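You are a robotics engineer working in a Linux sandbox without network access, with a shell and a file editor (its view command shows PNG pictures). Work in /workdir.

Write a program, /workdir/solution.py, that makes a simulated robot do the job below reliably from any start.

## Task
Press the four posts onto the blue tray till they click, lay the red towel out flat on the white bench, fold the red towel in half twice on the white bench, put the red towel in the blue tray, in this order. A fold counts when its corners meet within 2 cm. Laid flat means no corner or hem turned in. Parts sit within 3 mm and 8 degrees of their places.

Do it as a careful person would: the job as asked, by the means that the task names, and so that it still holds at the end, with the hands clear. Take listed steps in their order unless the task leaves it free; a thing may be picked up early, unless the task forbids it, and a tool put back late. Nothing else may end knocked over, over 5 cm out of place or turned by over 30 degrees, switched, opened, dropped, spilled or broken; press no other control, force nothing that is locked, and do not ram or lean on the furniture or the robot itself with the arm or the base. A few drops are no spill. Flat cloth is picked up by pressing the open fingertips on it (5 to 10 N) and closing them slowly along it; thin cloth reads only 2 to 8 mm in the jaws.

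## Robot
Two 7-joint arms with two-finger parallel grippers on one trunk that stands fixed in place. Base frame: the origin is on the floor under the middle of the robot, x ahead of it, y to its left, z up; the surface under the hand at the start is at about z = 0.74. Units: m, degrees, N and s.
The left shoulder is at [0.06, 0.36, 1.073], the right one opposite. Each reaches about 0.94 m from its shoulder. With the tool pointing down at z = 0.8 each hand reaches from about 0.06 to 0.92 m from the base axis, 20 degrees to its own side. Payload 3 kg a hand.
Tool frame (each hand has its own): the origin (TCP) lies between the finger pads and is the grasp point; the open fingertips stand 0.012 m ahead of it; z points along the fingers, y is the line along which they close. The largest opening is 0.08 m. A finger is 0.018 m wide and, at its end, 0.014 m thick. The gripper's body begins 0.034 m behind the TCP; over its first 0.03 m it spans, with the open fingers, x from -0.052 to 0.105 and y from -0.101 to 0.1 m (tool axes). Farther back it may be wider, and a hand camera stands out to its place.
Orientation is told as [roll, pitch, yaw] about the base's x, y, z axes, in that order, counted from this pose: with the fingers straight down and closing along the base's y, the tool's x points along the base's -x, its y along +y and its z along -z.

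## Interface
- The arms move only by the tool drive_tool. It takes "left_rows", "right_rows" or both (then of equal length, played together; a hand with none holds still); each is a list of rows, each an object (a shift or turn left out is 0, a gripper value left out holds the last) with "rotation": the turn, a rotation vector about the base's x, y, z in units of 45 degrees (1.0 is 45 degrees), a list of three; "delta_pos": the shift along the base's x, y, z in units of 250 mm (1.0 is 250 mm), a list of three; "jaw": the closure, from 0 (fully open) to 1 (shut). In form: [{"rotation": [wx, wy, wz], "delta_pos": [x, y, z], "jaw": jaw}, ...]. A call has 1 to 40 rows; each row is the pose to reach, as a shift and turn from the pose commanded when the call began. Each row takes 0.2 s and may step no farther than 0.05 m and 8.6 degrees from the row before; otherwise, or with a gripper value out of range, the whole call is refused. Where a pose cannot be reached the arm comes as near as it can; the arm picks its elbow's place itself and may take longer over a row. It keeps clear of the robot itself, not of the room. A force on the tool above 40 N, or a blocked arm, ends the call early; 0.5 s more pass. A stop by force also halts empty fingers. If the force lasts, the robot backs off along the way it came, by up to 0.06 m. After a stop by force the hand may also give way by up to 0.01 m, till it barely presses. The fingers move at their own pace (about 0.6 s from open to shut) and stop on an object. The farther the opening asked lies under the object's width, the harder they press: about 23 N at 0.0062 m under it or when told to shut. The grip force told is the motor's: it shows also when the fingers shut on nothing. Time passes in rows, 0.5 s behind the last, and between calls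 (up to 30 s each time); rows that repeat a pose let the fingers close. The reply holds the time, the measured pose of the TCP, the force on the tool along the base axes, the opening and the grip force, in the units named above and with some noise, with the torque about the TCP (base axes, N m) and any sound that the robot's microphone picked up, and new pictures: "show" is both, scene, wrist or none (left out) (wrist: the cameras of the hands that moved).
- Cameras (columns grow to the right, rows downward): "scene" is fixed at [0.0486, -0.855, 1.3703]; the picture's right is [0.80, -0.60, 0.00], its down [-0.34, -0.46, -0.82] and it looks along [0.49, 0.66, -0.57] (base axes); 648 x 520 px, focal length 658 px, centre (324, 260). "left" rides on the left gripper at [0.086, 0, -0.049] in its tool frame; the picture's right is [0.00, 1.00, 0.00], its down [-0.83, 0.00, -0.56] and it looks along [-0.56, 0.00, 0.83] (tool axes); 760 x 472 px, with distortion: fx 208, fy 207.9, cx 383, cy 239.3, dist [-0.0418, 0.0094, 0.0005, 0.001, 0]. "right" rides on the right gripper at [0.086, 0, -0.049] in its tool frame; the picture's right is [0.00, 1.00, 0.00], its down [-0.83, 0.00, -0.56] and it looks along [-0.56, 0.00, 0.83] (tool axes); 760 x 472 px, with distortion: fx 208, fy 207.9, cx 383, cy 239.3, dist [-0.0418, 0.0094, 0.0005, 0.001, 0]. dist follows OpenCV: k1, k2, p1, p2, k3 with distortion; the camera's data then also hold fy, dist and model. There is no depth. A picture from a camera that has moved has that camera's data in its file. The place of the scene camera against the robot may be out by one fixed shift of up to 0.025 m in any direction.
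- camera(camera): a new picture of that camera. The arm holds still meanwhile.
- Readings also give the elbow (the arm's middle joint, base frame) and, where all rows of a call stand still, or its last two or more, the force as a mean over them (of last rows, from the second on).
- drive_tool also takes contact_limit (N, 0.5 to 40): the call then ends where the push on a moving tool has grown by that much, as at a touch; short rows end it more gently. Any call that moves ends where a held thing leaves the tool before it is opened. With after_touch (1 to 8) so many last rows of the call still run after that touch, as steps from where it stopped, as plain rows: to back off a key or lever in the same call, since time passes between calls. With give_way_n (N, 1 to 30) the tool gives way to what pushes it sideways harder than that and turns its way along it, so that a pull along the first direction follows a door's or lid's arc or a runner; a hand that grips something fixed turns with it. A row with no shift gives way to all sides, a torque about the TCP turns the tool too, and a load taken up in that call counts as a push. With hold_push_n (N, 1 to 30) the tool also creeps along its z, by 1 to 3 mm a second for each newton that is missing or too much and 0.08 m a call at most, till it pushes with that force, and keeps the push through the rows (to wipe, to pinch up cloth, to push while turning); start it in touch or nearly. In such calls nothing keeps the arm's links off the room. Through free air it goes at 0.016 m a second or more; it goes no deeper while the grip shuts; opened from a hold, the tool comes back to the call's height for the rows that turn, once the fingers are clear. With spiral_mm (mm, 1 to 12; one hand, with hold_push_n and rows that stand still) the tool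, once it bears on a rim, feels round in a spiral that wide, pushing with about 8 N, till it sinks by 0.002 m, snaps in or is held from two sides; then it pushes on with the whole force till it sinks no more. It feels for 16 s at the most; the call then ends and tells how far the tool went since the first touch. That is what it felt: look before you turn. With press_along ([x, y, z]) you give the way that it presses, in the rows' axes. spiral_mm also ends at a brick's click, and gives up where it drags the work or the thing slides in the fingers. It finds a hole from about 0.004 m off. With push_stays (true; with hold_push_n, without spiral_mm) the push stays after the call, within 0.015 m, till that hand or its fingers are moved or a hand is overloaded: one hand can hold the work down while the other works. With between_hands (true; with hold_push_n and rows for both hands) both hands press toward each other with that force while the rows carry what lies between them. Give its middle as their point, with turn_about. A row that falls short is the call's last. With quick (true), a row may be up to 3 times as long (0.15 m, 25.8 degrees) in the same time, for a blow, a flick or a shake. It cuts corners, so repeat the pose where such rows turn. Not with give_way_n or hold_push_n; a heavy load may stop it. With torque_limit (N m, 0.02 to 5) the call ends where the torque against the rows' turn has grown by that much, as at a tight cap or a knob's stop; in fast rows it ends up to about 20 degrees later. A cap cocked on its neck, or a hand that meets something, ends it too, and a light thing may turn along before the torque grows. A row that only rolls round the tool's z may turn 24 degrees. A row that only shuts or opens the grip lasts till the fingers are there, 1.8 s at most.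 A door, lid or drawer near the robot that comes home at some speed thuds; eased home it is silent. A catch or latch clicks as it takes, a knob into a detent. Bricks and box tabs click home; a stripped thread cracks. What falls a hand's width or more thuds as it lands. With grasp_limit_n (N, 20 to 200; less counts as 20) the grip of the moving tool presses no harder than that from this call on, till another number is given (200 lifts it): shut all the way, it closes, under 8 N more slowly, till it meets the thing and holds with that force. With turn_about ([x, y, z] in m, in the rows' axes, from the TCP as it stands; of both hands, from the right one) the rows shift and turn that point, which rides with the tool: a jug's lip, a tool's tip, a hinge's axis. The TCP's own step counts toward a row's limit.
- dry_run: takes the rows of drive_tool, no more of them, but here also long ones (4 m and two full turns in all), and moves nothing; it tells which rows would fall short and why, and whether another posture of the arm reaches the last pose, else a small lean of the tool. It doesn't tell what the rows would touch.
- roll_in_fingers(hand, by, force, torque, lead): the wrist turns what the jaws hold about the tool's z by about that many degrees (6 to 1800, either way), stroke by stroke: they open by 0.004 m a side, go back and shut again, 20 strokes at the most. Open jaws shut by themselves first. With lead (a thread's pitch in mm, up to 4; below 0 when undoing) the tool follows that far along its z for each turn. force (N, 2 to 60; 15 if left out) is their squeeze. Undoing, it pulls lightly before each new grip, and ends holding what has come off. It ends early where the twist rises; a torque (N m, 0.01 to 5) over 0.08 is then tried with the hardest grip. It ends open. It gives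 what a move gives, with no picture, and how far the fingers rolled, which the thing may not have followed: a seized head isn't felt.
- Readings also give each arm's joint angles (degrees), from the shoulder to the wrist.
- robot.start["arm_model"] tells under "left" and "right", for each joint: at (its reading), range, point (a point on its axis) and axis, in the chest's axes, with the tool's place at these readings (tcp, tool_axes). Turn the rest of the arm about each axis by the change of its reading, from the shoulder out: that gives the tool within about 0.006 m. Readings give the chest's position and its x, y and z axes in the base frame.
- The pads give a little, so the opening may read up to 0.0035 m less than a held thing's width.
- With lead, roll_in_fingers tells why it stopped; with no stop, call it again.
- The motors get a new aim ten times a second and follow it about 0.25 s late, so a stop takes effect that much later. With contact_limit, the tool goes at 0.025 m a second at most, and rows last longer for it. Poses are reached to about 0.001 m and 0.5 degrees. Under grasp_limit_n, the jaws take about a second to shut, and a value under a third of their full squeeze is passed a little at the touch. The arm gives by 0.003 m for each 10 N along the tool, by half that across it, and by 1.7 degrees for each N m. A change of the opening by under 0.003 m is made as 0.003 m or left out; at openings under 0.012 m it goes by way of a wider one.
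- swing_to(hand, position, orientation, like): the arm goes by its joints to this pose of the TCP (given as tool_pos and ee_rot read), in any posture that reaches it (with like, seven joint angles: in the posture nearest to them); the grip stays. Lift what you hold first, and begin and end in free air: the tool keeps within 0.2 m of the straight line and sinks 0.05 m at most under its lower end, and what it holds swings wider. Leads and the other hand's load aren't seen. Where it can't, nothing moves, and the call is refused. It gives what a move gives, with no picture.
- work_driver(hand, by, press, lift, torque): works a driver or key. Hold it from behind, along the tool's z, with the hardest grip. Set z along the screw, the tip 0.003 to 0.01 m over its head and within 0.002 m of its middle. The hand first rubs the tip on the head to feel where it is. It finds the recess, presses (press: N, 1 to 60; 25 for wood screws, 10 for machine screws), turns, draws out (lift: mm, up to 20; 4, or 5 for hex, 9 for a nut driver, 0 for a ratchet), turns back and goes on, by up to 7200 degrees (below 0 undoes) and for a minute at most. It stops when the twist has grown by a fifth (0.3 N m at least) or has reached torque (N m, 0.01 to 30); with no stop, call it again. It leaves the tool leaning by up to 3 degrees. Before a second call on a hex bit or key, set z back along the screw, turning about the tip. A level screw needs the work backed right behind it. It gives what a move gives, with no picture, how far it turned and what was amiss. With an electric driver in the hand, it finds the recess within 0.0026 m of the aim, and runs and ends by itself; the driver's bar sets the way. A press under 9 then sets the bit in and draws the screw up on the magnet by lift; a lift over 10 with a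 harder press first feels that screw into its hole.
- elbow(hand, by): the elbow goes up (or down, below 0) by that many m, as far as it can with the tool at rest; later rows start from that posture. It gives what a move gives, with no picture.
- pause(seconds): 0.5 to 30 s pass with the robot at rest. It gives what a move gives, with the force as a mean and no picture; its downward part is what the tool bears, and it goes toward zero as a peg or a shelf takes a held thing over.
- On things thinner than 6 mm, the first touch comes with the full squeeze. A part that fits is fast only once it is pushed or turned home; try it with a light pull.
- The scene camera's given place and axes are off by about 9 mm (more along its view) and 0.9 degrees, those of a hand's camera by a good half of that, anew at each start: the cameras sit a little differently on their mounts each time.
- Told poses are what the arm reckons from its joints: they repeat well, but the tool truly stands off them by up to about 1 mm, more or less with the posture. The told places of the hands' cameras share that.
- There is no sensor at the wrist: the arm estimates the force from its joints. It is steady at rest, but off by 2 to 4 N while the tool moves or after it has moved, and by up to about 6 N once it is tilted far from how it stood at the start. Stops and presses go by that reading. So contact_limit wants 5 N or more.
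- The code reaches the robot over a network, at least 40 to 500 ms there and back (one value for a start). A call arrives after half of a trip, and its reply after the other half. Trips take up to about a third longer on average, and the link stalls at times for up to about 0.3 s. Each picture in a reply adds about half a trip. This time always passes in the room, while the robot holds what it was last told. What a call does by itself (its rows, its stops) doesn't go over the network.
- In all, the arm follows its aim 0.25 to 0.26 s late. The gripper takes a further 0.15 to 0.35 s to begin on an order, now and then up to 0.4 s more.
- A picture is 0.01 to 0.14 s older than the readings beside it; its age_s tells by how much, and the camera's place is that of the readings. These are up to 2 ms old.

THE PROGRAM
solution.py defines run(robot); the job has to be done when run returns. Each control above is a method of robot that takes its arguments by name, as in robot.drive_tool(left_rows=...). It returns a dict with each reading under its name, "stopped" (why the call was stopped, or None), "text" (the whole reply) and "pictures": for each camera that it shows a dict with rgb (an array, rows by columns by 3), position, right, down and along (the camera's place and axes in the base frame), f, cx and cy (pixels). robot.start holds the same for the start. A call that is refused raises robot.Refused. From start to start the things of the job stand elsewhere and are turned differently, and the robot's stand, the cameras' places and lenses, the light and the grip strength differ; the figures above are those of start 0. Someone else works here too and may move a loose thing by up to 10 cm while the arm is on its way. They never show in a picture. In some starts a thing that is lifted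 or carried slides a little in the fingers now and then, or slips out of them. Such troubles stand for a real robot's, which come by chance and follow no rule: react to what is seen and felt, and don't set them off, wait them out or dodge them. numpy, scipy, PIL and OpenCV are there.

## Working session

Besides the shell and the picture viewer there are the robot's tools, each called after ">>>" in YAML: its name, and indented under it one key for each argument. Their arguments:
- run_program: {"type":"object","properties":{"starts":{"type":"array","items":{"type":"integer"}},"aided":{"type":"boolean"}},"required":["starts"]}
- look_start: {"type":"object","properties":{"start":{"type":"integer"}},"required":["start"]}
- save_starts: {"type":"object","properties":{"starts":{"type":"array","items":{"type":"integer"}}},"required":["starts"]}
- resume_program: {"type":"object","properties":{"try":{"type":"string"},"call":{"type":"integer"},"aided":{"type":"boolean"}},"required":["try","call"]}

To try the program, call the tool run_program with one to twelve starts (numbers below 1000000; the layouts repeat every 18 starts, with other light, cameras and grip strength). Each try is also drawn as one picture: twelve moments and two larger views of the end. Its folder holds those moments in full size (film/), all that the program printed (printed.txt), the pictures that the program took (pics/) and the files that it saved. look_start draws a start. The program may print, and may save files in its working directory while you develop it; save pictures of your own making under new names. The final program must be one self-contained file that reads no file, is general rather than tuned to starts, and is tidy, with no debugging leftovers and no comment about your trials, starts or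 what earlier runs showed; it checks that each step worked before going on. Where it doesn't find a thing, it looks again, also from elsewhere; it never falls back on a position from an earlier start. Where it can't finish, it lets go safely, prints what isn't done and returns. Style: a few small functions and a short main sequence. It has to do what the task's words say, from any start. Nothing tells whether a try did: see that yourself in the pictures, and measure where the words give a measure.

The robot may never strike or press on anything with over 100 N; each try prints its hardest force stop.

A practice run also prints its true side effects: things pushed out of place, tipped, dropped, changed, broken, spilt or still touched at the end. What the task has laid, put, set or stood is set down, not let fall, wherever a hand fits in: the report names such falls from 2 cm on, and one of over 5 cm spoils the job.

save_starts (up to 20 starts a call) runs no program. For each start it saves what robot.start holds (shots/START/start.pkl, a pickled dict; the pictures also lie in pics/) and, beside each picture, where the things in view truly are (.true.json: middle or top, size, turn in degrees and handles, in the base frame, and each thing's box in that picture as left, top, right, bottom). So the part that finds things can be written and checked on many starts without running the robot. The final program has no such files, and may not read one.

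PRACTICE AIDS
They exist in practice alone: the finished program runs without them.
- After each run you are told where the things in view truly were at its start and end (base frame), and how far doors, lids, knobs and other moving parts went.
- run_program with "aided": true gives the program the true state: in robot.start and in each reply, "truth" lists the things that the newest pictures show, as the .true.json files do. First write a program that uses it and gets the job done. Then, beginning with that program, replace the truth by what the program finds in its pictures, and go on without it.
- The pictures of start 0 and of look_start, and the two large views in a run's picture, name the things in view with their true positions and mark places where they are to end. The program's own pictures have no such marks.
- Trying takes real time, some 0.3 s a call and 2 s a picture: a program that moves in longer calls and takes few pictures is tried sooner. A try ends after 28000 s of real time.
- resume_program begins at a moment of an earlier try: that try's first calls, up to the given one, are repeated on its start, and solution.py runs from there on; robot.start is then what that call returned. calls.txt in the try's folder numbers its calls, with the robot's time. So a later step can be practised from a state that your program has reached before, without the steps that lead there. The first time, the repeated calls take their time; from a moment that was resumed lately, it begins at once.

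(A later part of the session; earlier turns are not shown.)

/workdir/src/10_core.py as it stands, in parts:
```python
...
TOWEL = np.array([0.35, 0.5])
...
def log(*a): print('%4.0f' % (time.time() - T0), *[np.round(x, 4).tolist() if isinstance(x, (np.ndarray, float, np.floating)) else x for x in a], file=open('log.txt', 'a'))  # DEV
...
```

```bash
cd /workdir; cat src/20_vision.py src/30_posts.py
```

```text
# ---------------------------------------------------------------- pictures

class View:
    """A white-balanced picture and the camera that took it."""

    def __init__(self, picture, mount=np.zeros(6)):
        self.picture = picture
        rgb = cv2.GaussianBlur(picture['rgb'].astype(np.float32), (0, 0), .6) + 1
        grey = rgb[(rgb.min(2) > .65 * rgb.max(2)) & (rgb[..., 1] > 60)]
        self.rgb = rgb / np.median(grey / grey[:, 1:2], 0) if len(grey) else rgb
        self.lens = np.array([[picture['f'], 0, picture['cx']], [0, picture.get('fy', picture['f']), picture['cy']],
                              [0, 0, 1]], float)
        self.distortion = np.array(picture.get('dist', np.zeros(5)), float)
        self.correct(mount)

    def correct(self, mount):
        """Place the camera by its told pose and a correction (shift, turn) in its own axes."""
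        told = np.column_stack([self.picture[key] for key in ('right', 'down', 'along')])
        self.eye = self.picture['position'] + told @ mount[:3]
        self.axes = told @ Rotation.from_rotvec(mount[3:]).as_matrix()

    def pixels(self, points):
        local = (np.asarray(points) - self.eye) @ self.axes
        x, y = np.moveaxis(local[..., :2] / np.maximum(local[..., 2:], 1e-3), -1, 0)
        k1, k2, p1, p2, _ = self.distortion
        square = x * x + y * y
        gain = 1 + k1 * square + k2 * square ** 2
        bent = np.stack([x * gain + 2 * p1 * x * y + p2 * (square + 2 * x * x),
                         y * gain + 2 * p2 * x * y + p1 * (square + 2 * y * y)], -1)
        return bent * np.diag(self.lens)[:2] + self.lens[:2, 2]

    def spots(self, pixels, z=BENCH):
        """Where the rays through pixels meet the level z."""
        flat = cv2.undistortPoints(np.reshape(pixels, (-1, 1, 2)).astype(float), self.lens, self.distortion)[:, 0]
        rays = np.c_[flat, np.ones(len(flat))] @ self.axes.T
        return self.eye[:2] + rays[:, :2] * (z - self.eye[2]) / np.minimum(rays[:, 2:], -1e-3)

    def sample(self, points):
        """The colours at a grid (rows, columns, 3) of points; 0 outside the picture."""
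        return cv2.remap(self.rgb, self.pixels(points).astype(np.float32), None, cv2.INTER_LINEAR)

    def outlines(self, has_colour, least=25):
        mask = has_colour(cv2.resize(self.rgb, None, fx=2, fy=2)).astype(np.uint8)
        found = cv2.findContours(mask, cv2.RETR_EXTERNAL, cv2.CHAIN_APPROX_NONE)[0]
        return [outline[:, 0] / 2 - .25 for outline in found if cv2.contourArea(outline) >= 4 * least]

    def holds(self, outline):
        return outline.min() > 1 and (outline.max(0) < np.array(self.rgb.shape[1::-1]) - 2).all()


def is_yellow(rgb):
    r, g, b = np.moveaxis(rgb, -1, 0)
    return (g - b > .3 * g) & (g > .62 * r) & (r > 25) & (r > .95 * g)


def is_blue(rgb):
    r, g, b = np.moveaxis(rgb, -1, 0)
    return (b - r > .27 * b) & (b > 1.12 * g) & (b > 18)


def box_round(spots):
    """Middle, long side, short side and direction of the long side of the least rectangle round spots."""
    middle, (a, b), yaw = cv2.minAreaRect((1000 * spots).astype(np.float32))
    return np.array(middle) / 1000, max(a, b) / 1000, min(a, b) / 1000, yaw + 90 * (b > a)


def area_of(spots):
    return cv2.contourArea((1000 * spots).astype(np.float32)) / 1e6


def rings(profile, angles=range(0, 360, 15)):
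    """Points on circles (place along x, radius) about the x axis; angles count from the top."""
    return np.array([[(x, *(radius * heading(angle))[::-1]) for angle in angles] for x, radius in profile])


# A post's surface, with its socket toward +x.
POST = rings([(POST_LENGTH / 2, POST_RADIUS)] + [(-POST_LENGTH / 2 + .006 * (1 - heading(a)[1]), POST_RADIUS * heading(a)[0])
                                                 for a in (0, 20, 40, 60, 75, 90)]).reshape(-1, 3)
FAN = np.column_stack([heading(angle) for angle in range(0, 360, 15)])


def lying(post, points=POST, floor=BENCH):
    """Points of a post that lies at (x, y, direction of its socket), in the base frame."""
    return np.concatenate([points[..., :2] @ spin(post[2]).T + post[:2], points[..., 2:] + floor + POST_RADIUS], -1)


def overhang(view, outline, points):
    """By how many pixels the picture of a convex body stands out over an outline, in each direction."""
    return (view.pixels(points) @ FAN).max(0) - (outline @ FAN).max(0)


def socket_signs(view, post, floor):
    """How plainly the picture shows this post's ring, and its hole where that faces the camera."""
    facing = int(bearing([view.eye[2] - floor, (view.eye[:2] - post[:2]) @ heading(post[2] + 90)]))
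    skin = rings([(x, POST_RADIUS) for x in np.arange(.005, .0181, .0005)], range(facing - 40, facing + 41, 8))
    shade = view.sample(lying(post, skin, floor))[..., 0].mean(1) + 1
    ring = (1 - 2 * shade[5:-5] / (shade[:-10] + shade[10:])).max()
    hole = lying(post, rings([(POST_LENGTH / 2, .002)]), floor)
    shown = unit(view.eye - hole[0, 0])[:2] @ heading(post[2])
    darkness = 1 - view.sample(hole)[..., 0].mean() / np.median(shade)
    return min(ring, .04), np.clip(shown - .15, 0, .3) * (darkness - .18 - .4 * shown)


def find_posts(cell, view):
    """The posts that lie in full view, as (pose, outline, how sure its direction is)."""
    found = []
    for outline in filter(view.holds, view.outlines(is_yellow)):
        middle, length, _, yaw = box_round(view.spots(outline, BENCH + POST_RADIUS))
        if not .04 < length < .11 or cell.clearance(np.r_[middle, BENCH + .03]) < -.012 or middle[1] < cell.tray[1] - .3:
            continue
        if any(np.linalg.norm(view.spots(outline, TRAY_RIM + .03) - cell.pins()[pin], axis=1).min() < .016 for pin in cell.fitted):
            continue
        floor = floor_at(cell, middle)
        fits = [least_squares(lambda post: overhang(view, outline, lying(post, floor=floor)), [*middle, yaw + flip],
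                              x_scale=[.001, .001, 3], max_nfev=12) for flip in (0, 180)]
        signs = [sum(socket_signs(view, fit.x, floor)) - .15 * fit.fun.std() for fit in fits]
        best = fits[int(np.argmax(signs))]
        size = np.linalg.norm(np.ptp(outline, axis=0))
        if best.fun.std() < .3 + .022 * size and abs(best.fun.mean()) < .6 + .03 * size:
            found.append((best.x, outline, abs(signs[0] - signs[1])))
    return found


def floor_at(cell, spot):
    return TRAY_FLOOR if cell.tray is not None and cell.beside_tray(spot) < 0 else BENCH


def find_tray(view):
    """The tray's middle and the direction of its short sides, or None."""
    for outline in sorted(view.outlines(is_blue, 800), key=len, reverse=True):
        spots = view.spots(outline, TRAY_RIM - .004)
        middle, length, width, yaw = box_round(spots)
        if np.abs([width, length] - 2 * TRAY_HALF).max() < .028 and area_of(spots) > .75 * length * width:
            return np.array([*middle, yaw + 90])
    return None


def find_leaflet(view):
    """The middle of the leaflet's foot and the way it leans, from the two blue figures low on it; or None."""
    figures = []
    for outline in filter(view.holds, view.outlines(is_blue, 80)):
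        spots = view.spots(outline, BENCH + .055)
        if .004 < area_of(spots) < .04:
            moments = cv2.moments(outline.astype(np.float32))
            figures.append(view.spots([moments['m10'] / moments['m00'], moments['m01'] / moments['m00']], BENCH + .055)[0])
    for left, right in sorted(itertools.permutations(figures, 2), key=lambda pair: pair[0][0] + pair[1][0]):
        yaw = wrap(bearing(left - right) - 90)
        if abs(np.linalg.norm(left - right) - .202) < .018 and abs(yaw) < 30:
            return np.array([*((left + right) / 2 - .035 * heading(yaw)), yaw])
    return None


def level_grid(xs, ys, z=BENCH):
    return np.stack(np.meshgrid(xs, ys, [z], indexing='ij'), -1)[:, :, 0]


def find_front(view, y):
    """The x of the bench's front edge near y: the first long, sharp step from the dark floor to the bright top."""
    xs = np.arange(.2, .62, .002)
    shade = np.log(view.sample(level_grid(xs, np.arange(y - .25, y + .25, .004)))[..., 1] + 5)
    smooth = cv2.blur(shade, (9, 3))
    grain = cv2.blur(np.abs(shade - cv2.blur(shade, (5, 5))), (9, 3))
    plain = np.median(smooth - 8 * grain, axis=1)
    seen = np.median(shade, axis=1) > np.log(6)
    return xs[4 + np.argmax((plain[8:] - plain[:-8]) * seen[:-8])]


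def find_end(cell, view):
    """The y of the bench's left edge, by the wall: the sharpest step into shade there."""
    ys = cell.tray[1] + BENCH_LEFT + np.arange(-.04, .2, .002)
    shade = np.log(view.sample(level_grid(cell.front + np.arange(.03, .45, .004), ys))[..., 1] + 5)
    steps = np.median(np.where(shade[:, 6:] > np.log(6), shade[:, :-6] - shade[:, 6:], 0), axis=0)
    log('end', ys[3 + steps.argmax()], steps.max())  # DEV
    return ys[3 + steps.argmax()] if steps.max() > .12 else cell.end


def find_pin(view, guess):
    """The place of the bare pin near a guess: a grey disc amid the blue. Or None."""
    steps = np.arange(-32, 33) * .0005
    r, _, b = np.moveaxis(view.sample(level_grid(guess[0] + steps, guess[1] + steps, PIN_TOP - .002)), -1, 0)
    blue = np.clip((b - r) / (b + 1) / .45, 0, 1).astype(np.float32)
    radii = np.hypot(*np.meshgrid(steps[17:-17], steps[17:-17]))
    disc, ring = radii < .0038, (radii > .0045) & (radii < .007)
    match = cv2.matchTemplate(blue, (ring / ring.sum() - disc / disc.sum()).astype(np.float32), cv2.TM_CCORR)
    log('pin match', match.max())  # DEV
    return guess + steps[15:-15][list(np.unravel_index(match.argmax(), match.shape))] if match.max() > .36 else None


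def shows_yellow(view, points):
    """Whether a post's colour fills the places of a grid of points in the picture."""
    return np.mean(is_yellow(view.sample(points))) > .9


def find_heap(cell, view):
    """The spots that the crumpled towel covers, as a tree to search; or None."""
    spots = level_grid(cell.front + np.arange(0, BENCH_DEPTH, .004), np.arange(cell.tray[1], cell.end, .004), BENCH + .015)
    r, g, _ = np.moveaxis(view.sample(spots), -1, 0)
    red = cv2.morphologyEx(((r > 1.6 * g) & (r > 20)).astype(np.uint8), cv2.MORPH_OPEN, np.ones((2, 2)))
    red = cv2.morphologyEx(red, cv2.MORPH_CLOSE, np.ones((7, 7))) > 0
    return cKDTree(spots[red][:, :2]) if red.any() else None


def calibrate(cell, views):
    """Correct the mounts of the hands' cameras so that all their views agree on where the posts lie."""
    arms = list(views)
    sights = [(arms.index(arm), view, *sight) for arm in arms for view in views[arm] for sight in find_posts(cell, view)]
    posts, matched = [], []
    for camera, view, post, outline, _ in sorted(sights, key=lambda sight: -sight[4]):
        gaps = [np.linalg.norm(post[:2] - known[:2]) for known in posts]
        if min(gaps, default=1) > .03:
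            posts.append(post)
            gaps.append(0)
        matched.append((camera, view, int(np.argmin(gaps)), outline))

    def errors(x):
        parts = [x[:12] / np.tile([.004, .004, .006, .006, .006, .006], 2)]
        for camera, view, index, outline in matched:
            view.correct(x[6 * camera:6 * camera + 6])
            ahead, behind = overhang(view, outline, lying(x[12 + 3 * index:15 + 3 * index])).reshape(2, -1)
            parts += [ahead - behind, .2 * (ahead + behind - np.mean(ahead + behind))]
        return np.concatenate(parts)

    scale = np.r_[np.tile([.001] * 3 + [.003] * 3, 2), np.tile([.001, .001, 3], len(posts))]
    x = least_squares(errors, np.r_[np.zeros(12), np.ravel(posts)], loss='soft_l1', x_scale=scale, max_nfev=25).x
    for camera, arm in enumerate(arms):
        arm.mount = x[6 * camera:6 * camera + 6]
        for view in views[arm]:
            view.correct(arm.mount)
    counts = np.bincount([index for _, _, index, _ in matched], minlength=len(posts))
    log('calibrated', x[:12], counts, x[12:].reshape(-1, 3))  # DEV
    return [x[12 + 3 * index:15 + 3 * index] for index in np.argsort(-counts)[:4] if counts[index] > 1]


# ---------------------------------------------------------------- looking round

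def first(things):
    return next((thing for thing in things if thing is not None), None)


def overviews(arm, ys):
    """Pictures from high over the front of the bench, taken as they are asked for."""
    for y in ys:
        if arm.swing([[(.42, y, 1.08, 0, 15)]]) is not None:
            yield arm.look()


def locate_tray(cell):
    """Look for the tray with the right hand, from over its last place and then from elsewhere."""
    for view in overviews(cell.right, np.array([0, .15, -.15, .3]) + (-.3 if cell.tray is None else cell.tray[1])):
        tray, cell.leaflet = find_tray(view), first([find_leaflet(view), cell.leaflet])
        if tray is not None:
            if cell.tray is not None:
                tray[2] = cell.tray[2] + wrap(2 * (tray[2] - cell.tray[2])) / 2
            cell.tray = tray
            log('tray', tray, 'leaflet', cell.leaflet)  # DEV
            return view
    raise Unfinished('the tray was not found')


def survey(cell):
    """Find the tray, the leaflet and the bench's edge, and correct both cameras on the posts."""
    views = [View(cell.robot.start['pictures'][name]) for name in ('right', 'left', 'scene')]
    cell.tray, cell.leaflet = first(map(find_tray, views)), first(map(find_leaflet, views[:2]))
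    if cell.tray is not None:
        cell.left.park()
    view = locate_tray(cell)
    if cell.leaflet is None:
        closer = (cell.right.look_at(cell.tray[:2] + [.2, y], .4) for y in (.1, 0))
        cell.leaflet = first(map(find_leaflet, filter(None, closer)))
    cell.front, cell.end = find_front(view, cell.tray[1] + .2), cell.tray[1] + BENCH_LEFT
    x, y = np.mean([post[:2] for post, _, _ in find_posts(cell, view)] or [cell.tray[:2] + [0, .3]], 0)
    views = {}
    for arm in (cell.left, cell.right):
        arm.other.park()
        views[arm] = list(overviews(arm, [y + .1 * arm.side]))
        for yaw, tilt, z in ((-60, 10, .92), (60, 10, .92), (0, 30, 1.0)):
            ways = [[(*([min(x, reach), y] + .03 * heading(yaw)), z, yaw, tilt)] for reach in (.62, .55, .48)]
            if arm.swing(ways, extra=[0, 1, 2]) is not None:
                views[arm].append(arm.look())
    cell.loose = calibrate(cell, views)
    cell.heap = first(find_heap(cell, view) for view in views[cell.left])
    locate_tray(cell)


# ---------------------------------------------------------------- the posts

# A lying post is taken with the hand leaning toward its socket; a quarter turn then stands it on the socket.
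PICK_TILT, FIT_TILT = -27, 63
GRIP_HEIGHT, GRIP_BACK, POST_OPENING = 0.0165, 0.0065, 0.042
AXIS_OFFSET, SOCKET_DROP = GRIP_HEIGHT - POST_RADIUS, GRIP_BACK + POST_LENGTH / 2
# Grips are (tilt, turn from the post's axis); a post that is hemmed in is taken by its ends.
FIT_GRIP, ANY_GRIP = [(PICK_TILT, 0)], list(itertools.product((10, -10, -27, 30), (0, 180)))
END_GRIP = list(itertools.product((0, 20, -20), (90, -90)))


def way_down(pose):
    return [raised(pose, height) for height in (.15, .07, 0)]


def way_to_post(cell, post, tilt=PICK_TILT, flip=0):
    spot = post[:2] - GRIP_BACK * heading(post[2]) * abs(heading(flip)[0])
    return way_down([*spot, floor_at(cell, post[:2]) + GRIP_HEIGHT, post[2] + flip, tilt])


def opening_for(flip):
    return POST_OPENING if abs(heading(flip)[0]) > .5 else .074


def holds_post(arm):
    return arm.read('grip_force') > 5 and arm.read('grip_width') > .0155


def take_post(cell, arm, post, way):
    """Go down a way and take the post, if it still lies there as believed. Tells whether it is held."""
    opening = opening_for(way[0, 3] - post[2])
    arm.move(way[1:2], opening=opening)
    view, floor = arm.look(), floor_at(cell, post[:2])
    core = rings([(x, .6 * POST_RADIUS) for x in np.linspace(-.023, .025, 9)], (-90, 0, 90))
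    there = shows_yellow(view, lying(post, core, floor))
    log('there', there, socket_signs(view, post + [0, 0, 180], floor))  # DEV
    if there and socket_signs(view, post + [0, 0, 180], floor)[1] > .02:
        cell.loose.append(post + [0, 0, 180])
    elif there:
        arm.move([raised(way[2], .028)])
        if not arm.move(way[2:], contact_limit=12)['stopped']:
            arm.set_jaws([0, 0])
        if not holds_post(arm):
            arm.set_jaws([opening])
    arm.move(way[:1], speed=.15)
    return holds_post(arm)


def lay_post_down(cell, arm, tilt, flip):
    """Lay the held post on a free spot, turned so that the right hand can take it well. Returns its pose."""
    spots = level_grid(cell.front + np.arange(.08, .34, .04), cell.tray[1] + np.arange(.1, .7, .04))[..., :2].reshape(-1, 2)
    room = np.min([cell.beside_tray(spots), cell.from_heap(spots),
                   *(np.linalg.norm(spots - post[:2], axis=1) for post in cell.loose)], 0)
    reach = np.abs(np.linalg.norm(spots - cell.right.shoulder, axis=1) - .55)
    for spot in spots[np.argsort(.1 * reach - np.minimum(room, .09))[:16]]:
        picks = [way_to_post(cell, np.array([*spot, yaw])) for yaw in range(0, 360, 30)]
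        handy = cell.right.plan(picks, swing=False, worst=1, opening=POST_OPENING, alone=True)
        ways = [way_to_post(cell, np.array([*spot, way[0, 3]]), tilt, flip) for _, _, way in handy]
        way = arm.swing(ways, worst=1.5, opening=opening_for(flip)) if ways else None
        if way is not None:
            arm.move([raised(way[2], .045)])
            arm.move(way[2:], contact_limit=12)
            arm.set_jaws([opening_for(flip) - .012, opening_for(flip)])
            arm.move(way[:1])
            return np.array([*spot, way[0, 3] - flip])
    raise Unfinished('there is no room to lay a post down')


def held_offset(arm, view):
    """Where the held post stands from the TCP; None if it has slid or leans, or shows its hole."""
    pose = arm.pose
    top = pose[2] + POST_LENGTH - SOCKET_DROP - .006
    for outline in view.outlines(is_yellow, 600):
        middle, length, width, _ = box_round(view.spots(outline, top))
        if np.linalg.norm(middle - pose[:2]) < .02: log('held', (middle - pose[:2]) @ spin(pose[3]), length, width)  # DEV
        crown = level_grid(middle[0] + np.linspace(-.004, .004, 5), middle[1] + np.linspace(-.004, .004, 5), top)
        if np.linalg.norm(middle - pose[:2] + AXIS_OFFSET * heading(pose[3])) < .0045 and length < 1.15 * width:
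            shade = view.sample(crown)[..., 0]
            return middle - pose[:2] if shade.min() > .6 * shade.max() and shows_yellow(view, crown) else None
    return None


def push_home(arm, seat):
    """Lower the post over its pin, feeling for the pin if it lands on it, and press. Tells whether it clicked."""
    arm.move([raised(seat, .04), raised(seat, .022)], speed=.1)
    replies = [arm.move([raised(seat, .005)], speed=.02, contact_limit=8)]
    feel = {'spiral_mm': 4} if arm.pose[2] > seat[2] + .009 else {}
    for options in ({'hold_push_n': 22, **feel}, {'hold_push_n': 30}):
        if not any('snap' in reply.get('heard', '') for reply in replies) and (feel or arm.pose[2] > seat[2] - .008):
            replies.append(arm.cell.call('drive_tool', right_rows=[{}] * 7, press_along=[0, 0, -1], **options))
            feel = {}
    return any('snap' in reply.get('heard', '') for reply in replies)


def fit_post(cell, index):
    """Press the post in the right hand onto a pin. Tells whether it clicked home."""
    arm = cell.right
    for _ in range(2):
        guess, ways = cell.pins()[index], []
        for yaw in range(0, 360, 10):
            seat = np.array([*(guess + AXIS_OFFSET * heading(yaw)), TRAY_RIM + SOCKET_DROP, yaw, FIT_TILT])
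            beside = seat + [*(.045 * heading(yaw)), .04, 0, 0]
            ways.append([raised(beside, .1), beside, raised(seat, .04), seat])
        way = arm.swing(ways, opening=.034)
        if way is None or not holds_post(arm):
            return False
        arm.move(way[1:2])
        view = arm.look()
        pin, offset = find_pin(view, guess), held_offset(arm, view)
        log('pin', pin, guess, offset)  # DEV
        clicked = pin is not None and offset is not None and push_home(arm, np.array([*(pin - offset), *way[-1, 2:]]))
        if clicked:
            arm.set_jaws([.034, .034])
            cell.fitted.append(index)
            cell.tray[:2] += (pin - guess) / 2
        arm.move([[*arm.pose[:2], way[1, 2], *way[1, 3:]], way[0]], speed=.12)
        if clicked or offset is None:
            return clicked
        locate_tray(cell)
    return False


def reach_for_post(cell):
    """Swing over the nearest post that can be taken for fitting, else over one that can be taken at all."""
    posts = sorted(cell.loose, key=lambda post: np.linalg.norm(post[:2] - cell.right.shoulder))
    for grips, arm in [(FIT_GRIP, cell.right), *itertools.product((ANY_GRIP, END_GRIP), (cell.right, cell.left))]:
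        options = {'worst': 1.3 if grips is FIT_GRIP else 2.5, 'opening': opening_for(grips[0][1])}
        for post in posts:
            cell.loose = [other for other in posts if other is not post]
            ways = [way_to_post(cell, post, *grip) for grip in grips]
            if arm.plan(ways, swing=False, alone=True, **options):
                arm.other.park()
                way = arm.swing(ways, **options)
                if way is not None:
                    return arm, post, way, grips is FIT_GRIP
    raise Unfinished(f'{4 - len(cell.fitted)} of the posts could not be found or reached')


def look_for_posts(cell, last):
    """Look at the loose posts afresh: from close over a spot, and from further round if some are missing."""
    sights = []
    cell.left.park()
    rounds = [(cell.tray[:2] + shift, .36) for shift in ((0, .25), (0, 0), (-.1, .4), (.15, .35))]
    for spot, distance in [(last, .26), *rounds]:
        view = cell.right.look_at(spot, distance, yaws=(-30, 0, 30))
        sights += find_posts(cell, view) if view else []
        cell.loose = []
        for post, _, _ in sorted(sights, key=lambda sight: -len(sight[1])):
            if all(np.linalg.norm(post[:2] - known[:2]) > .018 for known in cell.loose):
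                cell.loose.append(post)
        if len(cell.loose) + len(cell.fitted) >= 4:
            break
    log('posts', np.array(cell.loose))  # DEV


def fit_posts(cell):
    """Press the four posts home, the far pins first. A post that lies unhandily is first laid elsewhere."""
    last = cell.tray[:2] + [0, .25]
    for _ in range(18):
        if len(cell.loose) + len(cell.fitted) < 4:
            look_for_posts(cell, last)
        arm, post, way, for_fitting = reach_for_post(cell)
        last = post[:2]
        if take_post(cell, arm, post, way) and for_fitting:
            bare = set(range(4)) - set(cell.fitted)
            fit_post(cell, max(bare, key=lambda index: np.linalg.norm(cell.pins()[index] - arm.shoulder)))
        if holds_post(arm):
            cell.loose.append(lay_post_down(cell, arm, way[0, 4], way[0, 3] - post[2]))
        if len(cell.fitted) == 4:
            return
    raise Unfinished(f'{4 - len(cell.fitted)} of the posts could not be fitted')
```

```bash
cd /workdir; ls runs | tail -15; cat dev/sm.py; cat dev/lg.sh; ls runs/061_start18 | head -30
```

```text
058_start1
059_start1
060_start1
061_start18
061_start21
061_start22
061_start24
061_start25
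061_start27
061_start28
061_start29
061_start31
061_start32
061_start33
061_start34
import sys,glob,re,ast,itertools,numpy as np
for d in sorted(glob.glob('/workdir/runs/%s_*'%sys.argv[1])):
    if len(sys.argv)>2 and d.split('start')[1] not in sys.argv[2:]: continue
    L=open(d+'/log.txt').read().split('\n'); out=[]; last=None; n=0; stage=0
    def g():
        c=last; dd=lambda i,j,k=2:int(1000*np.linalg.norm((c[i]-c[j])[:k]))
        return dd
    for l in L:
        if ' TOWEL ' in l:
            m=re.search(r'(\[\[.*\]\]) (\S+)',l); last=np.array(ast.literal_eval(m.group(1))); op=m.group(2)
            if stage==0 and 'seen' in l: out.append(op[1:])
        w=l.split()
        if 'FAULTS' in l: out.append('F%s'%w[-1])
        if 'PINCH' in l and re.search(r'0\.000\d?[,\]]|\b0\.0[,\]]|0\.0[2-7]',l): out.append('miss')
        if 'SLID' in l: out.append('sl')
        if 'STAGE' in l:
            s=w[2]
            if s=='flat': dd=g(); out.append('\n   flat@%s %s z%s'%(w[0],[dd(0,1),dd(1,2),dd(2,3),dd(3,0)],(1000*(last[:,2]-.74)).round().astype(int).tolist())); stage=1
            elif s=='fold1': dd=g(); out.append('F1@%s %s 03:%d/%d 12:%d/%d'%(w[0],w[3],dd(0,3),dd(0,3,3),dd(1,2),dd(1,2,3))); stage=1 if w[3]=='True' else 0
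            elif s in('fold2','done'): dd=g(); out.append('\n   %s@%s %s %s max3d %d'%(s,w[0],w[3],[dd(i,j) for i,j in itertools.combinations(range(4),2)],max(dd(i,j,3) for i,j in itertools.combinations(range(4),2)))); stage=0 if w[3]=='False' else 1
            else: out.append('%s@%s'%(s,w[0]))
    print(d.split('/')[-1],' '.join(out))
d=$(ls -d /workdir/runs/* | tail -1); echo $d; grep -E "${1:-TOWEL|PINCH|HOLD|SHIFT|Error|line |VARIANT|REFUSED|NEAR}" $d/log.txt | sed 's/, / /g; s/0\././g' | cut -c1-${2:-220}
calls.txt
film
film.png
log.txt
p001_right.pkl
p002_left.pkl
p003_left.pkl
p004_left.pkl
p005_left.pkl
p006_right.pkl
p007_right.pkl
p008_right.pkl
p009_right.pkl
p010_right.pkl
p011_right.pkl
p012_right.pkl
p013_right.pkl
p014_right.pkl
p015_right.pkl
p016_right.pkl
p017_right.pkl
p018_right.pkl
p019_right.pkl
p020_left.pkl
p021_left.pkl
p022_left.pkl
p023_left.pkl
p024_left.pkl
p025_left.pkl
p026_left.pkl
```

```bash
cd /workdir; python3 dev/sm.py 061
```

```text
061_start18 posts@296 .22 .33 .35 .35 .35 .35 .35 .35 miss miss .28 .28 .35 .35 .35 .35 .35 .41 .56 .46 miss miss miss
061_start21 posts@387 .24 miss miss .45 .59 .97 F0 
   flat@1192 [348, 516, 334, 499] z[10, 4, 1, 2] F1@1371 True 03:11/12 12:9/9 sl 
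   fold2@1595 True [10, 12, 9, 8, 19, 18] max3d 24 sl sl 
   done@1955 563.0 [12, 16, 9, 9, 22, 23] max3d 28
061_start22 posts@279 .24 miss .42 .53 .79 .97 F0 
   flat@1183 [343, 514, 344, 506] z[4, 1, 2, 7] F1@1423 True 03:22/26 12:18/22 
   fold2@1630 True [10, 21, 26, 13, 16, 10] max3d 28 sl sl 
   done@1998 515.7 [10, 26, 30, 17, 20, 18] max3d 32
061_start24 posts@399 .2 .33 .33 .35 .56 miss .94 F2 .95 F2 .98 F1 .99 F0 
   flat@1723 [343, 497, 349, 511] z[5, 21, 9, 1] F1@1912 True 03:14/15 12:15/15 
   fold2@2127 True [6, 18, 16, 14, 10, 11] max3d 22 sl sl 
   done@2420 690.9 [7, 21, 15, 16, 8, 18] max3d 23
061_start25 posts@260 .25 .33 .5 .94 F3 .95 F2 .96 F0 
   flat@1262 [350, 516, 346, 497] z[7, 1, 5, 12] F1@1457 True 03:9/9 12:20/21 
   fold2@1654 True [23, 15, 7, 8, 24, 17] max3d 24 sl sl 
   done@1983 513.4 [22, 14, 7, 8, 24, 17] max3d 24
061_start27 
061_start28 posts@393 .2 .4 .57 .92 F2 .97 F2 miss miss miss miss .96 F2 .97 F2 miss miss miss miss .97 F2 .98 F2 miss miss miss miss .95 F4 .98 F1 miss miss miss miss .97 F1 .98 F0 
   flat@2593 [338, 511, 343, 506] z[2, 1, 1, -16] sl F1@2838 True 03:12/12 12:11/17 
   fold2@3017 True [18, 9, 7, 16, 23, 9] max3d 28 sl sl 
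   done@3323 997.8 [18, 10, 4, 16, 21, 9] max3d 27
061_start29 posts@315 .22 .38 miss .57 .97 F1 .97 F1 miss .98 F0 
   flat@1321 [356, 497, 352, 508] z[1, 1, 8, 6] F1@1503 True 03:59/60 12:17/27 
   fold2@1695 True [6, 63, 61, 67, 65, 2] max3d 67 sl sl 
   done@2010 583.6 [13, 59, 65, 70, 77, 9] max3d 77
061_start31 posts@358 .21 .41 .53 miss miss miss .93 F3 .93 F3 miss miss miss miss .92 F3 .92 F3 .92 F3 .93 F3 miss miss miss miss .93 F3 .95 F3 miss miss miss miss .96 F2 .98 F0 
   flat@2990 [344, 508, 349, 510] z[7, 8, 1, 15] miss miss miss miss miss miss miss miss F1@3758 True 03:8/8 12:1/1 
   fold2@3927 True [5, 4, 10, 3, 11, 8] max3d 13 sl sl sl sl
061_start32 posts@297 .23 .34 .54 miss miss .5 .96 F2 .97 F2 .91 F4 .92 F4 .99 F0 
   flat@2123 [339, 509, 348, 506] z[9, 12, 3, 8] F1@2327 True 03:21/21 12:32/38 
   fold2@2545 True [9, 42, 19, 47, 16, 34] max3d 47 sl miss sl 
   done@3029 816.8 [7, 42, 27, 45, 24, 32] max3d 45
061_start33 posts@312 .23 .45 .79 .97 F0 
   flat@992 [346, 477, 350, 514] z[4, 16, 7, 1] F1@1198 True 03:10/15 12:11/13 
   fold2@1395 True [14, 9, 6, 16, 12, 14] max3d 16 sl sl 
   done@1708 523.0 [10, 6, 5, 14, 10, 11] max3d 16
061_start34 posts@332 .23 .28 .29 .46 miss .88 F4 .89 F4 .71 miss miss .87 .92 F2 .94 F2 .88 .97 F0 
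   flat@2476 [342, 497, 345, 507] z[9, 1, 7, 2] F1@2657 True 03:15/17 12:5/18 
   fold2@2851 True [14, 18, 2, 5, 15, 18] max3d 20 sl sl 
   done@3068 894.7 [15, 18, 3, 3, 17, 20] max3d 20
```

```bash
cd /workdir; grep -E "TOWEL|PINCH|HOLD|Error|line |REFUSED|NEAR|PAIRS|AIM|kept|STAGE" runs/061_start18/log.txt | sed -n '/STAGE posts/,$p' | sed 's/, / /g' | cut -c1-260 | head -90
```

```text
 296 STAGE posts done 174.6
 297 kept 20 left
 306 kept 21 left
 306 TOWEL seen [[0.378 -0.022 0.741] [0.45 0.011 0.741] [0.53 -0.005 0.776] [0.538 0.159 0.741]] 0.22 0.804 {'01': 79 '12': 82}
 306 PAIRS []
 306 HOLD ['left'] [0.3713 0.0174 0.0 163.5015] [0.3891 -0.149 0.003 255.0] [0.4131]
 315 kept 22 left
 315 AIM left 0 [-0.0016 0.0033] 0.0016
 379 PINCH ['left'] [0.0026]
 498 kept 23 left
 498 TOWEL seen [[0.419 -0.13 0.743] [0.519 0.074 0.747] [0.527 0.244 0.75] [0.462 0.219 0.741]] 0.33 0.774 {'23': 70}
 498 PAIRS []
 498 HOLD ['left'] [0.5539 0.2862 0.0 16.7834] [0.5439 -0.134 0.003 -75.0] [0.5857]
 504 kept 24 left
 505 AIM left 0 [-0.0011 0.0003] 0.0007
 565 PINCH ['left'] [0.0038]
 721 kept 25 left
 721 TOWEL seen [[0.31 0.298 0.741] [0.459 0.186 0.76] [0.504 -0.112 0.741] [0.54 0.12 0.75]] 0.35 0.772 {}
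 721 PAIRS [(np.float64(2.42) [[0.53 -0.15] [0.31 0.3]] np.True_)]
 721 HOLD ['right' 'left'] [0.4294 0.0782 0.0 26.8638] [0.6926 0.1439 0.003 -10.0] None
 722 HOLD ['right' 'left'] [0.4294 0.0782 0.0 26.8638] [0.6853 0.0868 0.003 -20.0] None
 722 HOLD ['right' 'left'] [0.4294 0.0782 0.0 26.8638] [0.725 0.1868 0.003 0.0] None
 722 HOLD ['right' 'left'] [0.4294 0.0782 0.0 26.8638] [0.7034 0.0463 0.003 -30.0] None
 723 HOLD ['right' 'left'] [0.4294 0.0782 0.0 26.8638] [0.7076 0.1848 0.003 10.0] None
 723 HOLD ['right'] [0.3245 0.2862 0.0 153.1753] [0.3891 0.3576 0.003 105.0] [0.3444]
 734 kept 26 left
 734 TOWEL seen [[0.31 0.298 0.741] [0.459 0.186 0.76] [0.504 -0.112 0.741] [0.54 0.12 0.75]] 0.35 0.772 {}
 734 PAIRS [(np.float64(2.41) [[0.53 -0.15] [0.31 0.29]] np.True_)]
 735 HOLD ['right' 'left'] [0.4305 0.0761 0.0 26.7495] [0.6926 0.1439 0.003 -10.0] None
 735 HOLD ['right' 'left'] [0.4305 0.0761 0.0 26.7495] [0.6853 0.0868 0.003 -20.0] None
 735 HOLD ['right' 'left'] [0.4305 0.0761 0.0 26.7495] [0.725 0.1868 0.003 0.0] None
 736 HOLD ['right' 'left'] [0.4305 0.0761 0.0 26.7495] [0.7034 0.0463 0.003 -30.0] None
 736 HOLD ['right' 'left'] [0.4305 0.0761 0.0 26.7495] [0.7076 0.1848 0.003 10.0] None
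 737 HOLD ['right'] [0.3961 0.2998 0.0 58.4123] [0.384 0.3518 0.003 90.0] [0.0]
 748 kept 27 left
 749 TOWEL seen [[0.31 0.298 0.741] [0.459 0.186 0.76] [0.504 -0.112 0.741] [0.54 0.12 0.75]] 0.35 0.772 {}
 749 PAIRS [(np.float64(2.47) [[0.53 -0.15] [0.31 0.3]] np.True_)]
 749 HOLD ['right' 'left'] [0.4305 0.0769 0.0 26.7086] [0.6926 0.1439 0.003 -10.0] None
 749 HOLD ['right' 'left'] [0.4305 0.0769 0.0 26.7086] [0.6853 0.0868 0.003 -20.0] None
 750 HOLD ['right' 'left'] [0.4305 0.0769 0.0 26.7086] [0.725 0.1868 0.003 0.0] None
 750 HOLD ['right' 'left'] [0.4305 0.0769 0.0 26.7086] [0.7034 0.0463 0.003 -30.0] None
 750 HOLD ['right' 'left'] [0.4305 0.0769 0.0 26.7086] [0.7076 0.1848 0.003 10.0] None
 751 HOLD ['left'] [0.5351 -0.1321 0.0 -95.6391] [0.5439 -0.134 0.003 -75.0] [0.4028]
 758 kept 28 left
 758 AIM left 0 [0.0014 0.0008] 0.0018
 814 PINCH ['left'] [0.0045]
 934 kept 29 left
 934 TOWEL seen [[0.355 0.337 0.741] [0.486 0.221 0.742] [0.518 -0.12 0.742] [0.505 0.063 0.755]] 0.35 0.776 {}
 934 PAIRS [(np.float64(0.13) [[0.54 -0.17] [0.35 0.33]] False)]
 935 HOLD ['right' 'left'] [0.4512 0.0852 0.0 200.3172] [0.3604 0.1998 0.003 170.0] None
 935 HOLD ['right' 'left'] [0.4512 0.0852 0.0 200.3172] [0.3827 0.2119 0.003 160.0] None
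 935 HOLD ['right' 'left'] [0.4512 0.0852 0.0 200.3172] [0.388 0.1868 0.003 180.0] None
 935 HOLD ['right' 'left'] [0.4512 0.0852 0.0 200.3172] [0.4246 0.2223 0.003 150.0] None
 936 HOLD ['right' 'left'] [0.4512 0.0852 0.0 200.3172] [0.3754 0.1289 0.003 190.0] None
 936 HOLD ['right'] [0.3641 0.3192 0.0 130.1219] [0.3891 0.3576 0.003 105.0] [0.0]
 947 kept 30 left
 947 TOWEL seen [[0.355 0.337 0.741] [0.486 0.221 0.742] [0.518 -0.12 0.742] [0.505 0.063 0.755]] 0.35 0.776 {}
 947 PAIRS [(np.float64(0.14) [[0.54 -0.17] [0.35 0.33]] False)]
 948 HOLD ['right' 'left'] [0.4513 0.0853 0.0 200.2414] [0.3604 0.1998 0.003 170.0] None
 948 HOLD ['right' 'left'] [0.4513 0.0853 0.0 200.2414] [0.3827 0.2119 0.003 160.0] None
 948 HOLD ['right' 'left'] [0.4513 0.0853 0.0 200.2414] [0.388 0.1868 0.003 180.0] None
 948 HOLD ['right' 'left'] [0.4513 0.0853 0.0 200.2414] [0.4246 0.2223 0.003 150.0] None
 949 HOLD ['right' 'left'] [0.4513 0.0853 0.0 200.2414] [0.3754 0.1289 0.003 190.0] None
 949 HOLD ['right'] [0.3647 0.3191 0.0 130.0238] [0.3891 0.3576 0.003 105.0] [0.0]
 960 kept 31 left
 960 TOWEL seen [[0.355 0.337 0.741] [0.486 0.221 0.742] [0.518 -0.12 0.742] [0.505 0.063 0.755]] 0.35 0.776 {}
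 960 PAIRS [(np.float64(0.13) [[0.54 -0.17] [0.35 0.33]] False)]
 960 HOLD ['right' 'left'] [0.4509 0.0854 0.0 200.2749] [0.3604 0.1998 0.003 170.0] None
 960 HOLD ['right' 'left'] [0.4509 0.0854 0.0 200.2749] [0.3827 0.2119 0.003 160.0] None
 961 HOLD ['right' 'left'] [0.4509 0.0854 0.0 200.2749] [0.388 0.1868 0.003 180.0] None
 961 HOLD ['right' 'left'] [0.4509 0.0854 0.0 200.2749] [0.4246 0.2223 0.003 150.0] None
 961 HOLD ['right' 'left'] [0.4509 0.0854 0.0 200.2749] [0.3754 0.1289 0.003 190.0] None
 962 HOLD ['right'] [0.3574 0.2323 0.0 -151.534] [0.3891 0.3576 0.003 -255.0] [0.0115]
 975 kept 32 right
 975 AIM right 0 [-0.0005 0.0026] 0.0018
1046 PINCH ['right'] [0.0006]
1062 kept 33 right
1062 AIM right 20 [-0.0026 0.0105] 0.0059
1109 PINCH ['right'] [0.0]
1120 kept 34 right
1120 AIM right -20 [-0.0128 0.0117] 0.0011
1158 PINCH ['right'] [0.0016]
1269 kept 35 left
1269 TOWEL seen [[0.431 0.223 0.743] [0.46 0.106 0.742] [0.434 -0.163 0.751] [0.531 -0.126 0.75]] 0.28 0.799 {}
1269 PAIRS []
1269 HOLD ['right'] [0.4117 0.2299 0.0 117.3061] [0.3891 0.3576 0.003 105.0] [0.0]
1274 REFUSED it found no way there; nothing moved
1279 kept 36 left
1279 TOWEL seen [[0.431 0.223 0.743] [0.46 0.106 0.742] [0.434 -0.163 0.751] [0.531 -0.126 0.75]] 0.28 0.799 {}
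1279 PAIRS []
```

View /workdir/runs/061_start18/film.png

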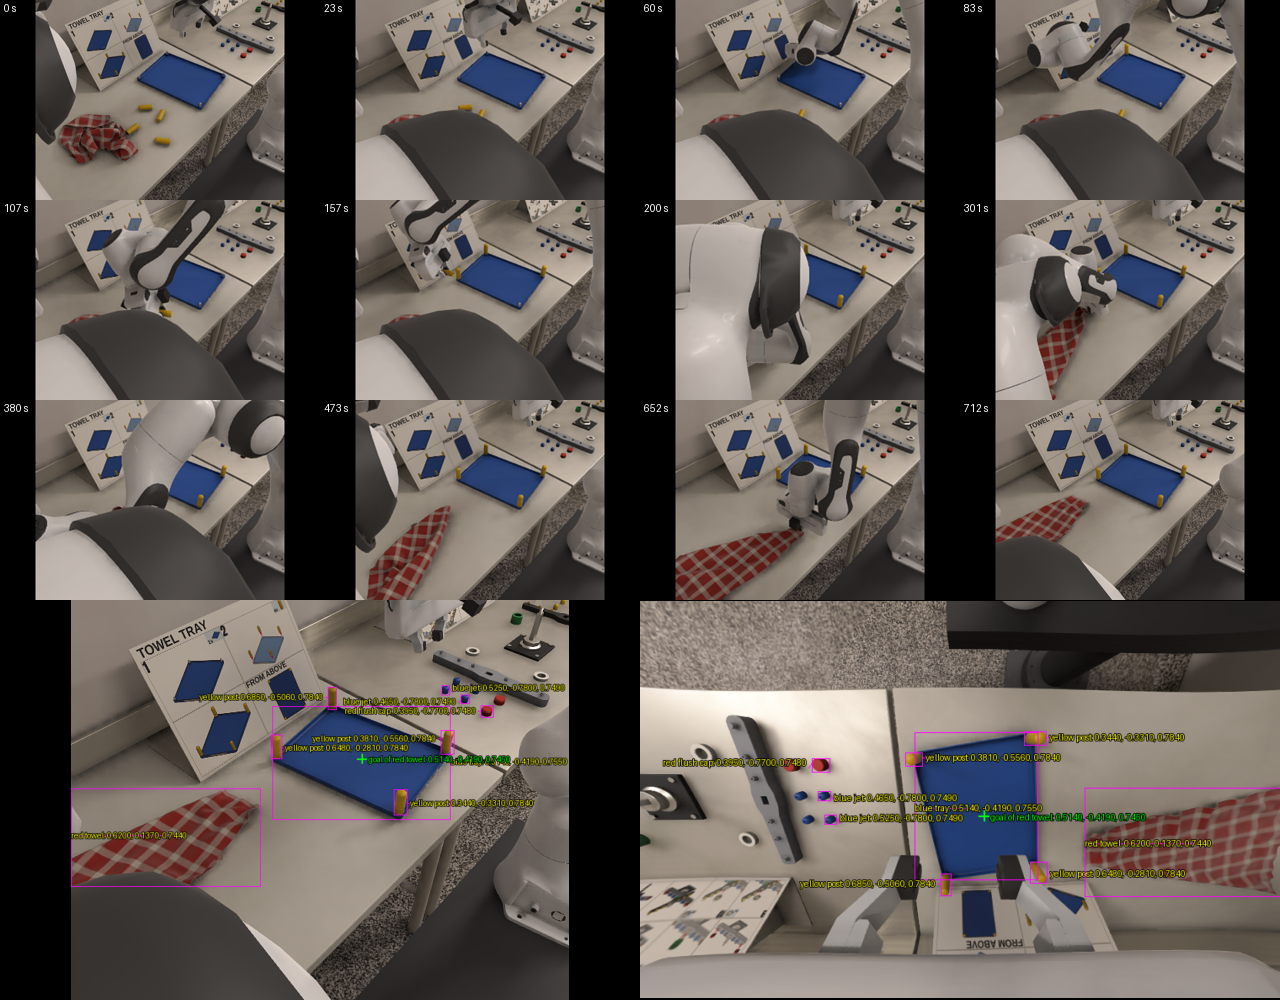

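```bash
cd /workdir; cat > dev/fe.py <<'E'
import sys,glob,re,ast,numpy as np
np.set_printoptions(suppress=True,linewidth=200)
def H(a): return np.array([np.cos(np.radians(a)),np.sin(np.radians(a))])
for want in ('fold1','fold2'):
  print(want)
  for d in sorted(sum([glob.glob('/workdir/runs/%s_*'%a) for a in sys.argv[1:]],[])):
    T={};hand={};hl={};below={}
    for l in open(d+'/log.txt'):
        w=l.split()
        if ' TOWEL ' in l:
            m=re.search(r'TOWEL (\w*).*?(\[\[.*\]\])',l); T[m.group(1)]=np.array(ast.literal_eval(m.group(2)))
            if m.group(1)=='taken': taken=dict(hand); T['before']=T.get('seen'); n=0
            if m.group(1)=='near': n=1; hl={}
        m=re.search(r' t \S+ (left|right) (\[.*?\])',l)
        if m:
            hand[m.group(1)]=np.array(ast.literal_eval(m.group(2)))
            if 'near' in T and m.group(1) not in hl: hl[m.group(1)]=hand[m.group(1)]
        if 'BELOW' in l: below[w[2]]=l.strip().split(None,3)[3]
        if 'STAGE '+want in l and 'taken' in T:
            b,s=T['before'],T['seen']
            # moved corners: nearest to hands at the take
            dist=np.array([[np.linalg.norm(b[k,:2]-taken[a][:2]) for k in range(4)] for a in('left','right')])
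            out=[]
            mv=[np.flatnonzero(r<.15) for r in dist]
            fixed=[k for k in range(4) if k not in np.concatenate(mv)]
            ah=b[fixed,:2].mean(0)-b[np.concatenate(mv),:2].mean(0); ah/=np.linalg.norm(ah)
            for a,ks in zip(('left','right'),mv):
                ins=np.array([-ah[1],ah[0]]); ins*=np.sign(ins@(b[:,:2].mean(0)-b[ks,:2].mean(0)))
                R=np.column_stack([ah,ins])
                fs=[k for k in fixed if np.linalg.norm(s[k,:2]-hl[a][:2])<.16]
                if not fs: out.append('?'); continue
                ref=s[fs,:2].mean(0)
                f=lambda v:(1000*v).round().astype(int).tolist()
                out.append('%s grip %s land %s moved %s => top %s z%s'%(a[0].upper(),f((taken[a][:2]-b[ks,:2].mean(0))@R),f((hl[a][:2]-T['near'][fs,:2].mean(0))@R),f((ref-T['near'][fs,:2].mean(0))@R),f((s[ks,:2]-ref)@R),f(s[ks,2]-s[fs,2].mean())))
            print(d.split('start')[1],'%4d'%np.degrees(np.arctan2(ah[1],ah[0])),' | '.join(out))
E
python3 dev/fe.py 061
```

```text
fold1
21   83 L grip [51, 18] land [-52, 20] moved [-1, -2] => top [[-9, 1]] z[2] | R grip [46, 11] land [-39, 12] moved [12, -3] => top [[-6, 10]] z[5]
22   79 L grip [44, 14] land [-32, 21] moved [12, -2] => top [[5, 22]] z[14] | R grip [47, 12] land [-50, 12] moved [7, -2] => top [[-18, 3]] z[14]
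24   79 L grip [39, 5] land [-42, 13] moved [15, 0] => top [[-13, 7]] z[-3] | R grip [48, 10] land [-42, 9] moved [3, -2] => top [[-14, 3]] z[7]
25   90 L grip [44, 10] land [-46, 12] moved [-3, -5] => top [[-1, 9]] z[-2] | R grip [50, 11] land [-52, 8] moved [5, 4] => top [[-18, 10]] z[5]
28   83 L grip [55, 10] land [-40, 14] moved [-7, -16] => top [[6, 10]] z[13] | R grip [47, 18] land [-39, 14] moved [72, 22] => top [[-10, -7]] z[2]
29   92 L grip [55, 17] land [-43, 17] moved [6, 2] => top [[-13, 12]] z[21] | R grip [48, 7] land [-43, 7] moved [2, 0] => top [[-56, 20]] z[14]
31   72 L grip [40, 16] land [-34, 24] moved [25, -2] => top [[-1, 8]] z[1] | R grip [54, 11] land [-43, 14] moved [7, 0] => top [[-1, -1]] z[1]
32   90 L grip [50, 14] land [-37, 22] moved [10, -3] => top [[-18, 11]] z[0] | R grip [44, 27] land [-48, 27] moved [20, -3] => top [[-32, 0]] z[21]
33   89 L grip [49, 8] land [-42, 15] moved [-4, -3] => top [[3, 10]] z[12] | R grip [52, 15] land [-35, 5] moved [13, 0] => top [[-11, -2]] z[-7]
34   80 L grip [44, 13] land [-42, 21] moved [7, -6] => top [[3, 16]] z[7] | R grip [56, 14] land [-43, 11] moved [10, 3] => top [[2, 5]] z[18]
fold2
21  -18 L grip [44, -11] land [-43, -13] moved [2, 0] => top [[-10, -4], [-18, 1]] z[11, 15] | ?
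22  174 L grip [39, -16] land [-44, -10] moved [6, 2] => top [[9, -12], [-10, 6]] z[1, 13] | ?
24   -9 L grip [47, 8] land [-39, 9] moved [12, 2] => top [[4, 11], [-8, 0]] z[13, 11] | ?
25   -1 L grip [43, -12] land [-36, -11] moved [8, 10] => top [[18, -15], [10, -13]] z[4, 2] | ?
28  158 L grip [45, 13] land [-37, 14] moved [8, -11] => top [[-14, 15], [1, 8]] z[16, 9] | ?
29    6 L grip [41, -16] land [-40, -25] moved [6, -2] => top [[-3, -30], [-4, 31]] z[5, 6] | ?
31  167 L grip [48, -11] land [-32, -15] moved [11, 2] => top [[-4, -2], [2, -10]] z[11, 7] | ?
32    2 L grip [49, -4] land [-37, -1] moved [9, 0] => top [[7, -7], [-29, 24]] z[3, 1] | ?
33  178 L grip [49, 10] land [-39, 9] moved [6, -2] => top [[9, 1], [9, -5]] z[5, -3] | ?
34  171 L grip [45, -12] land [-33, -15] moved [1, 4] => top [[14, -8], [16, -6]] z[9, 0] | ?/workdir/dev/fe.py:28: RuntimeWarning: Mean of empty slice.
  ins=np.array([-ah[1],ah[0]]); ins*=np.sign(ins@(b[:,:2].mean(0)-b[ks,:2].mean(0)))
numpy/_core/_methods.py:136: RuntimeWarning: invalid value encountered in divide
  ret = um.true_divide(
```

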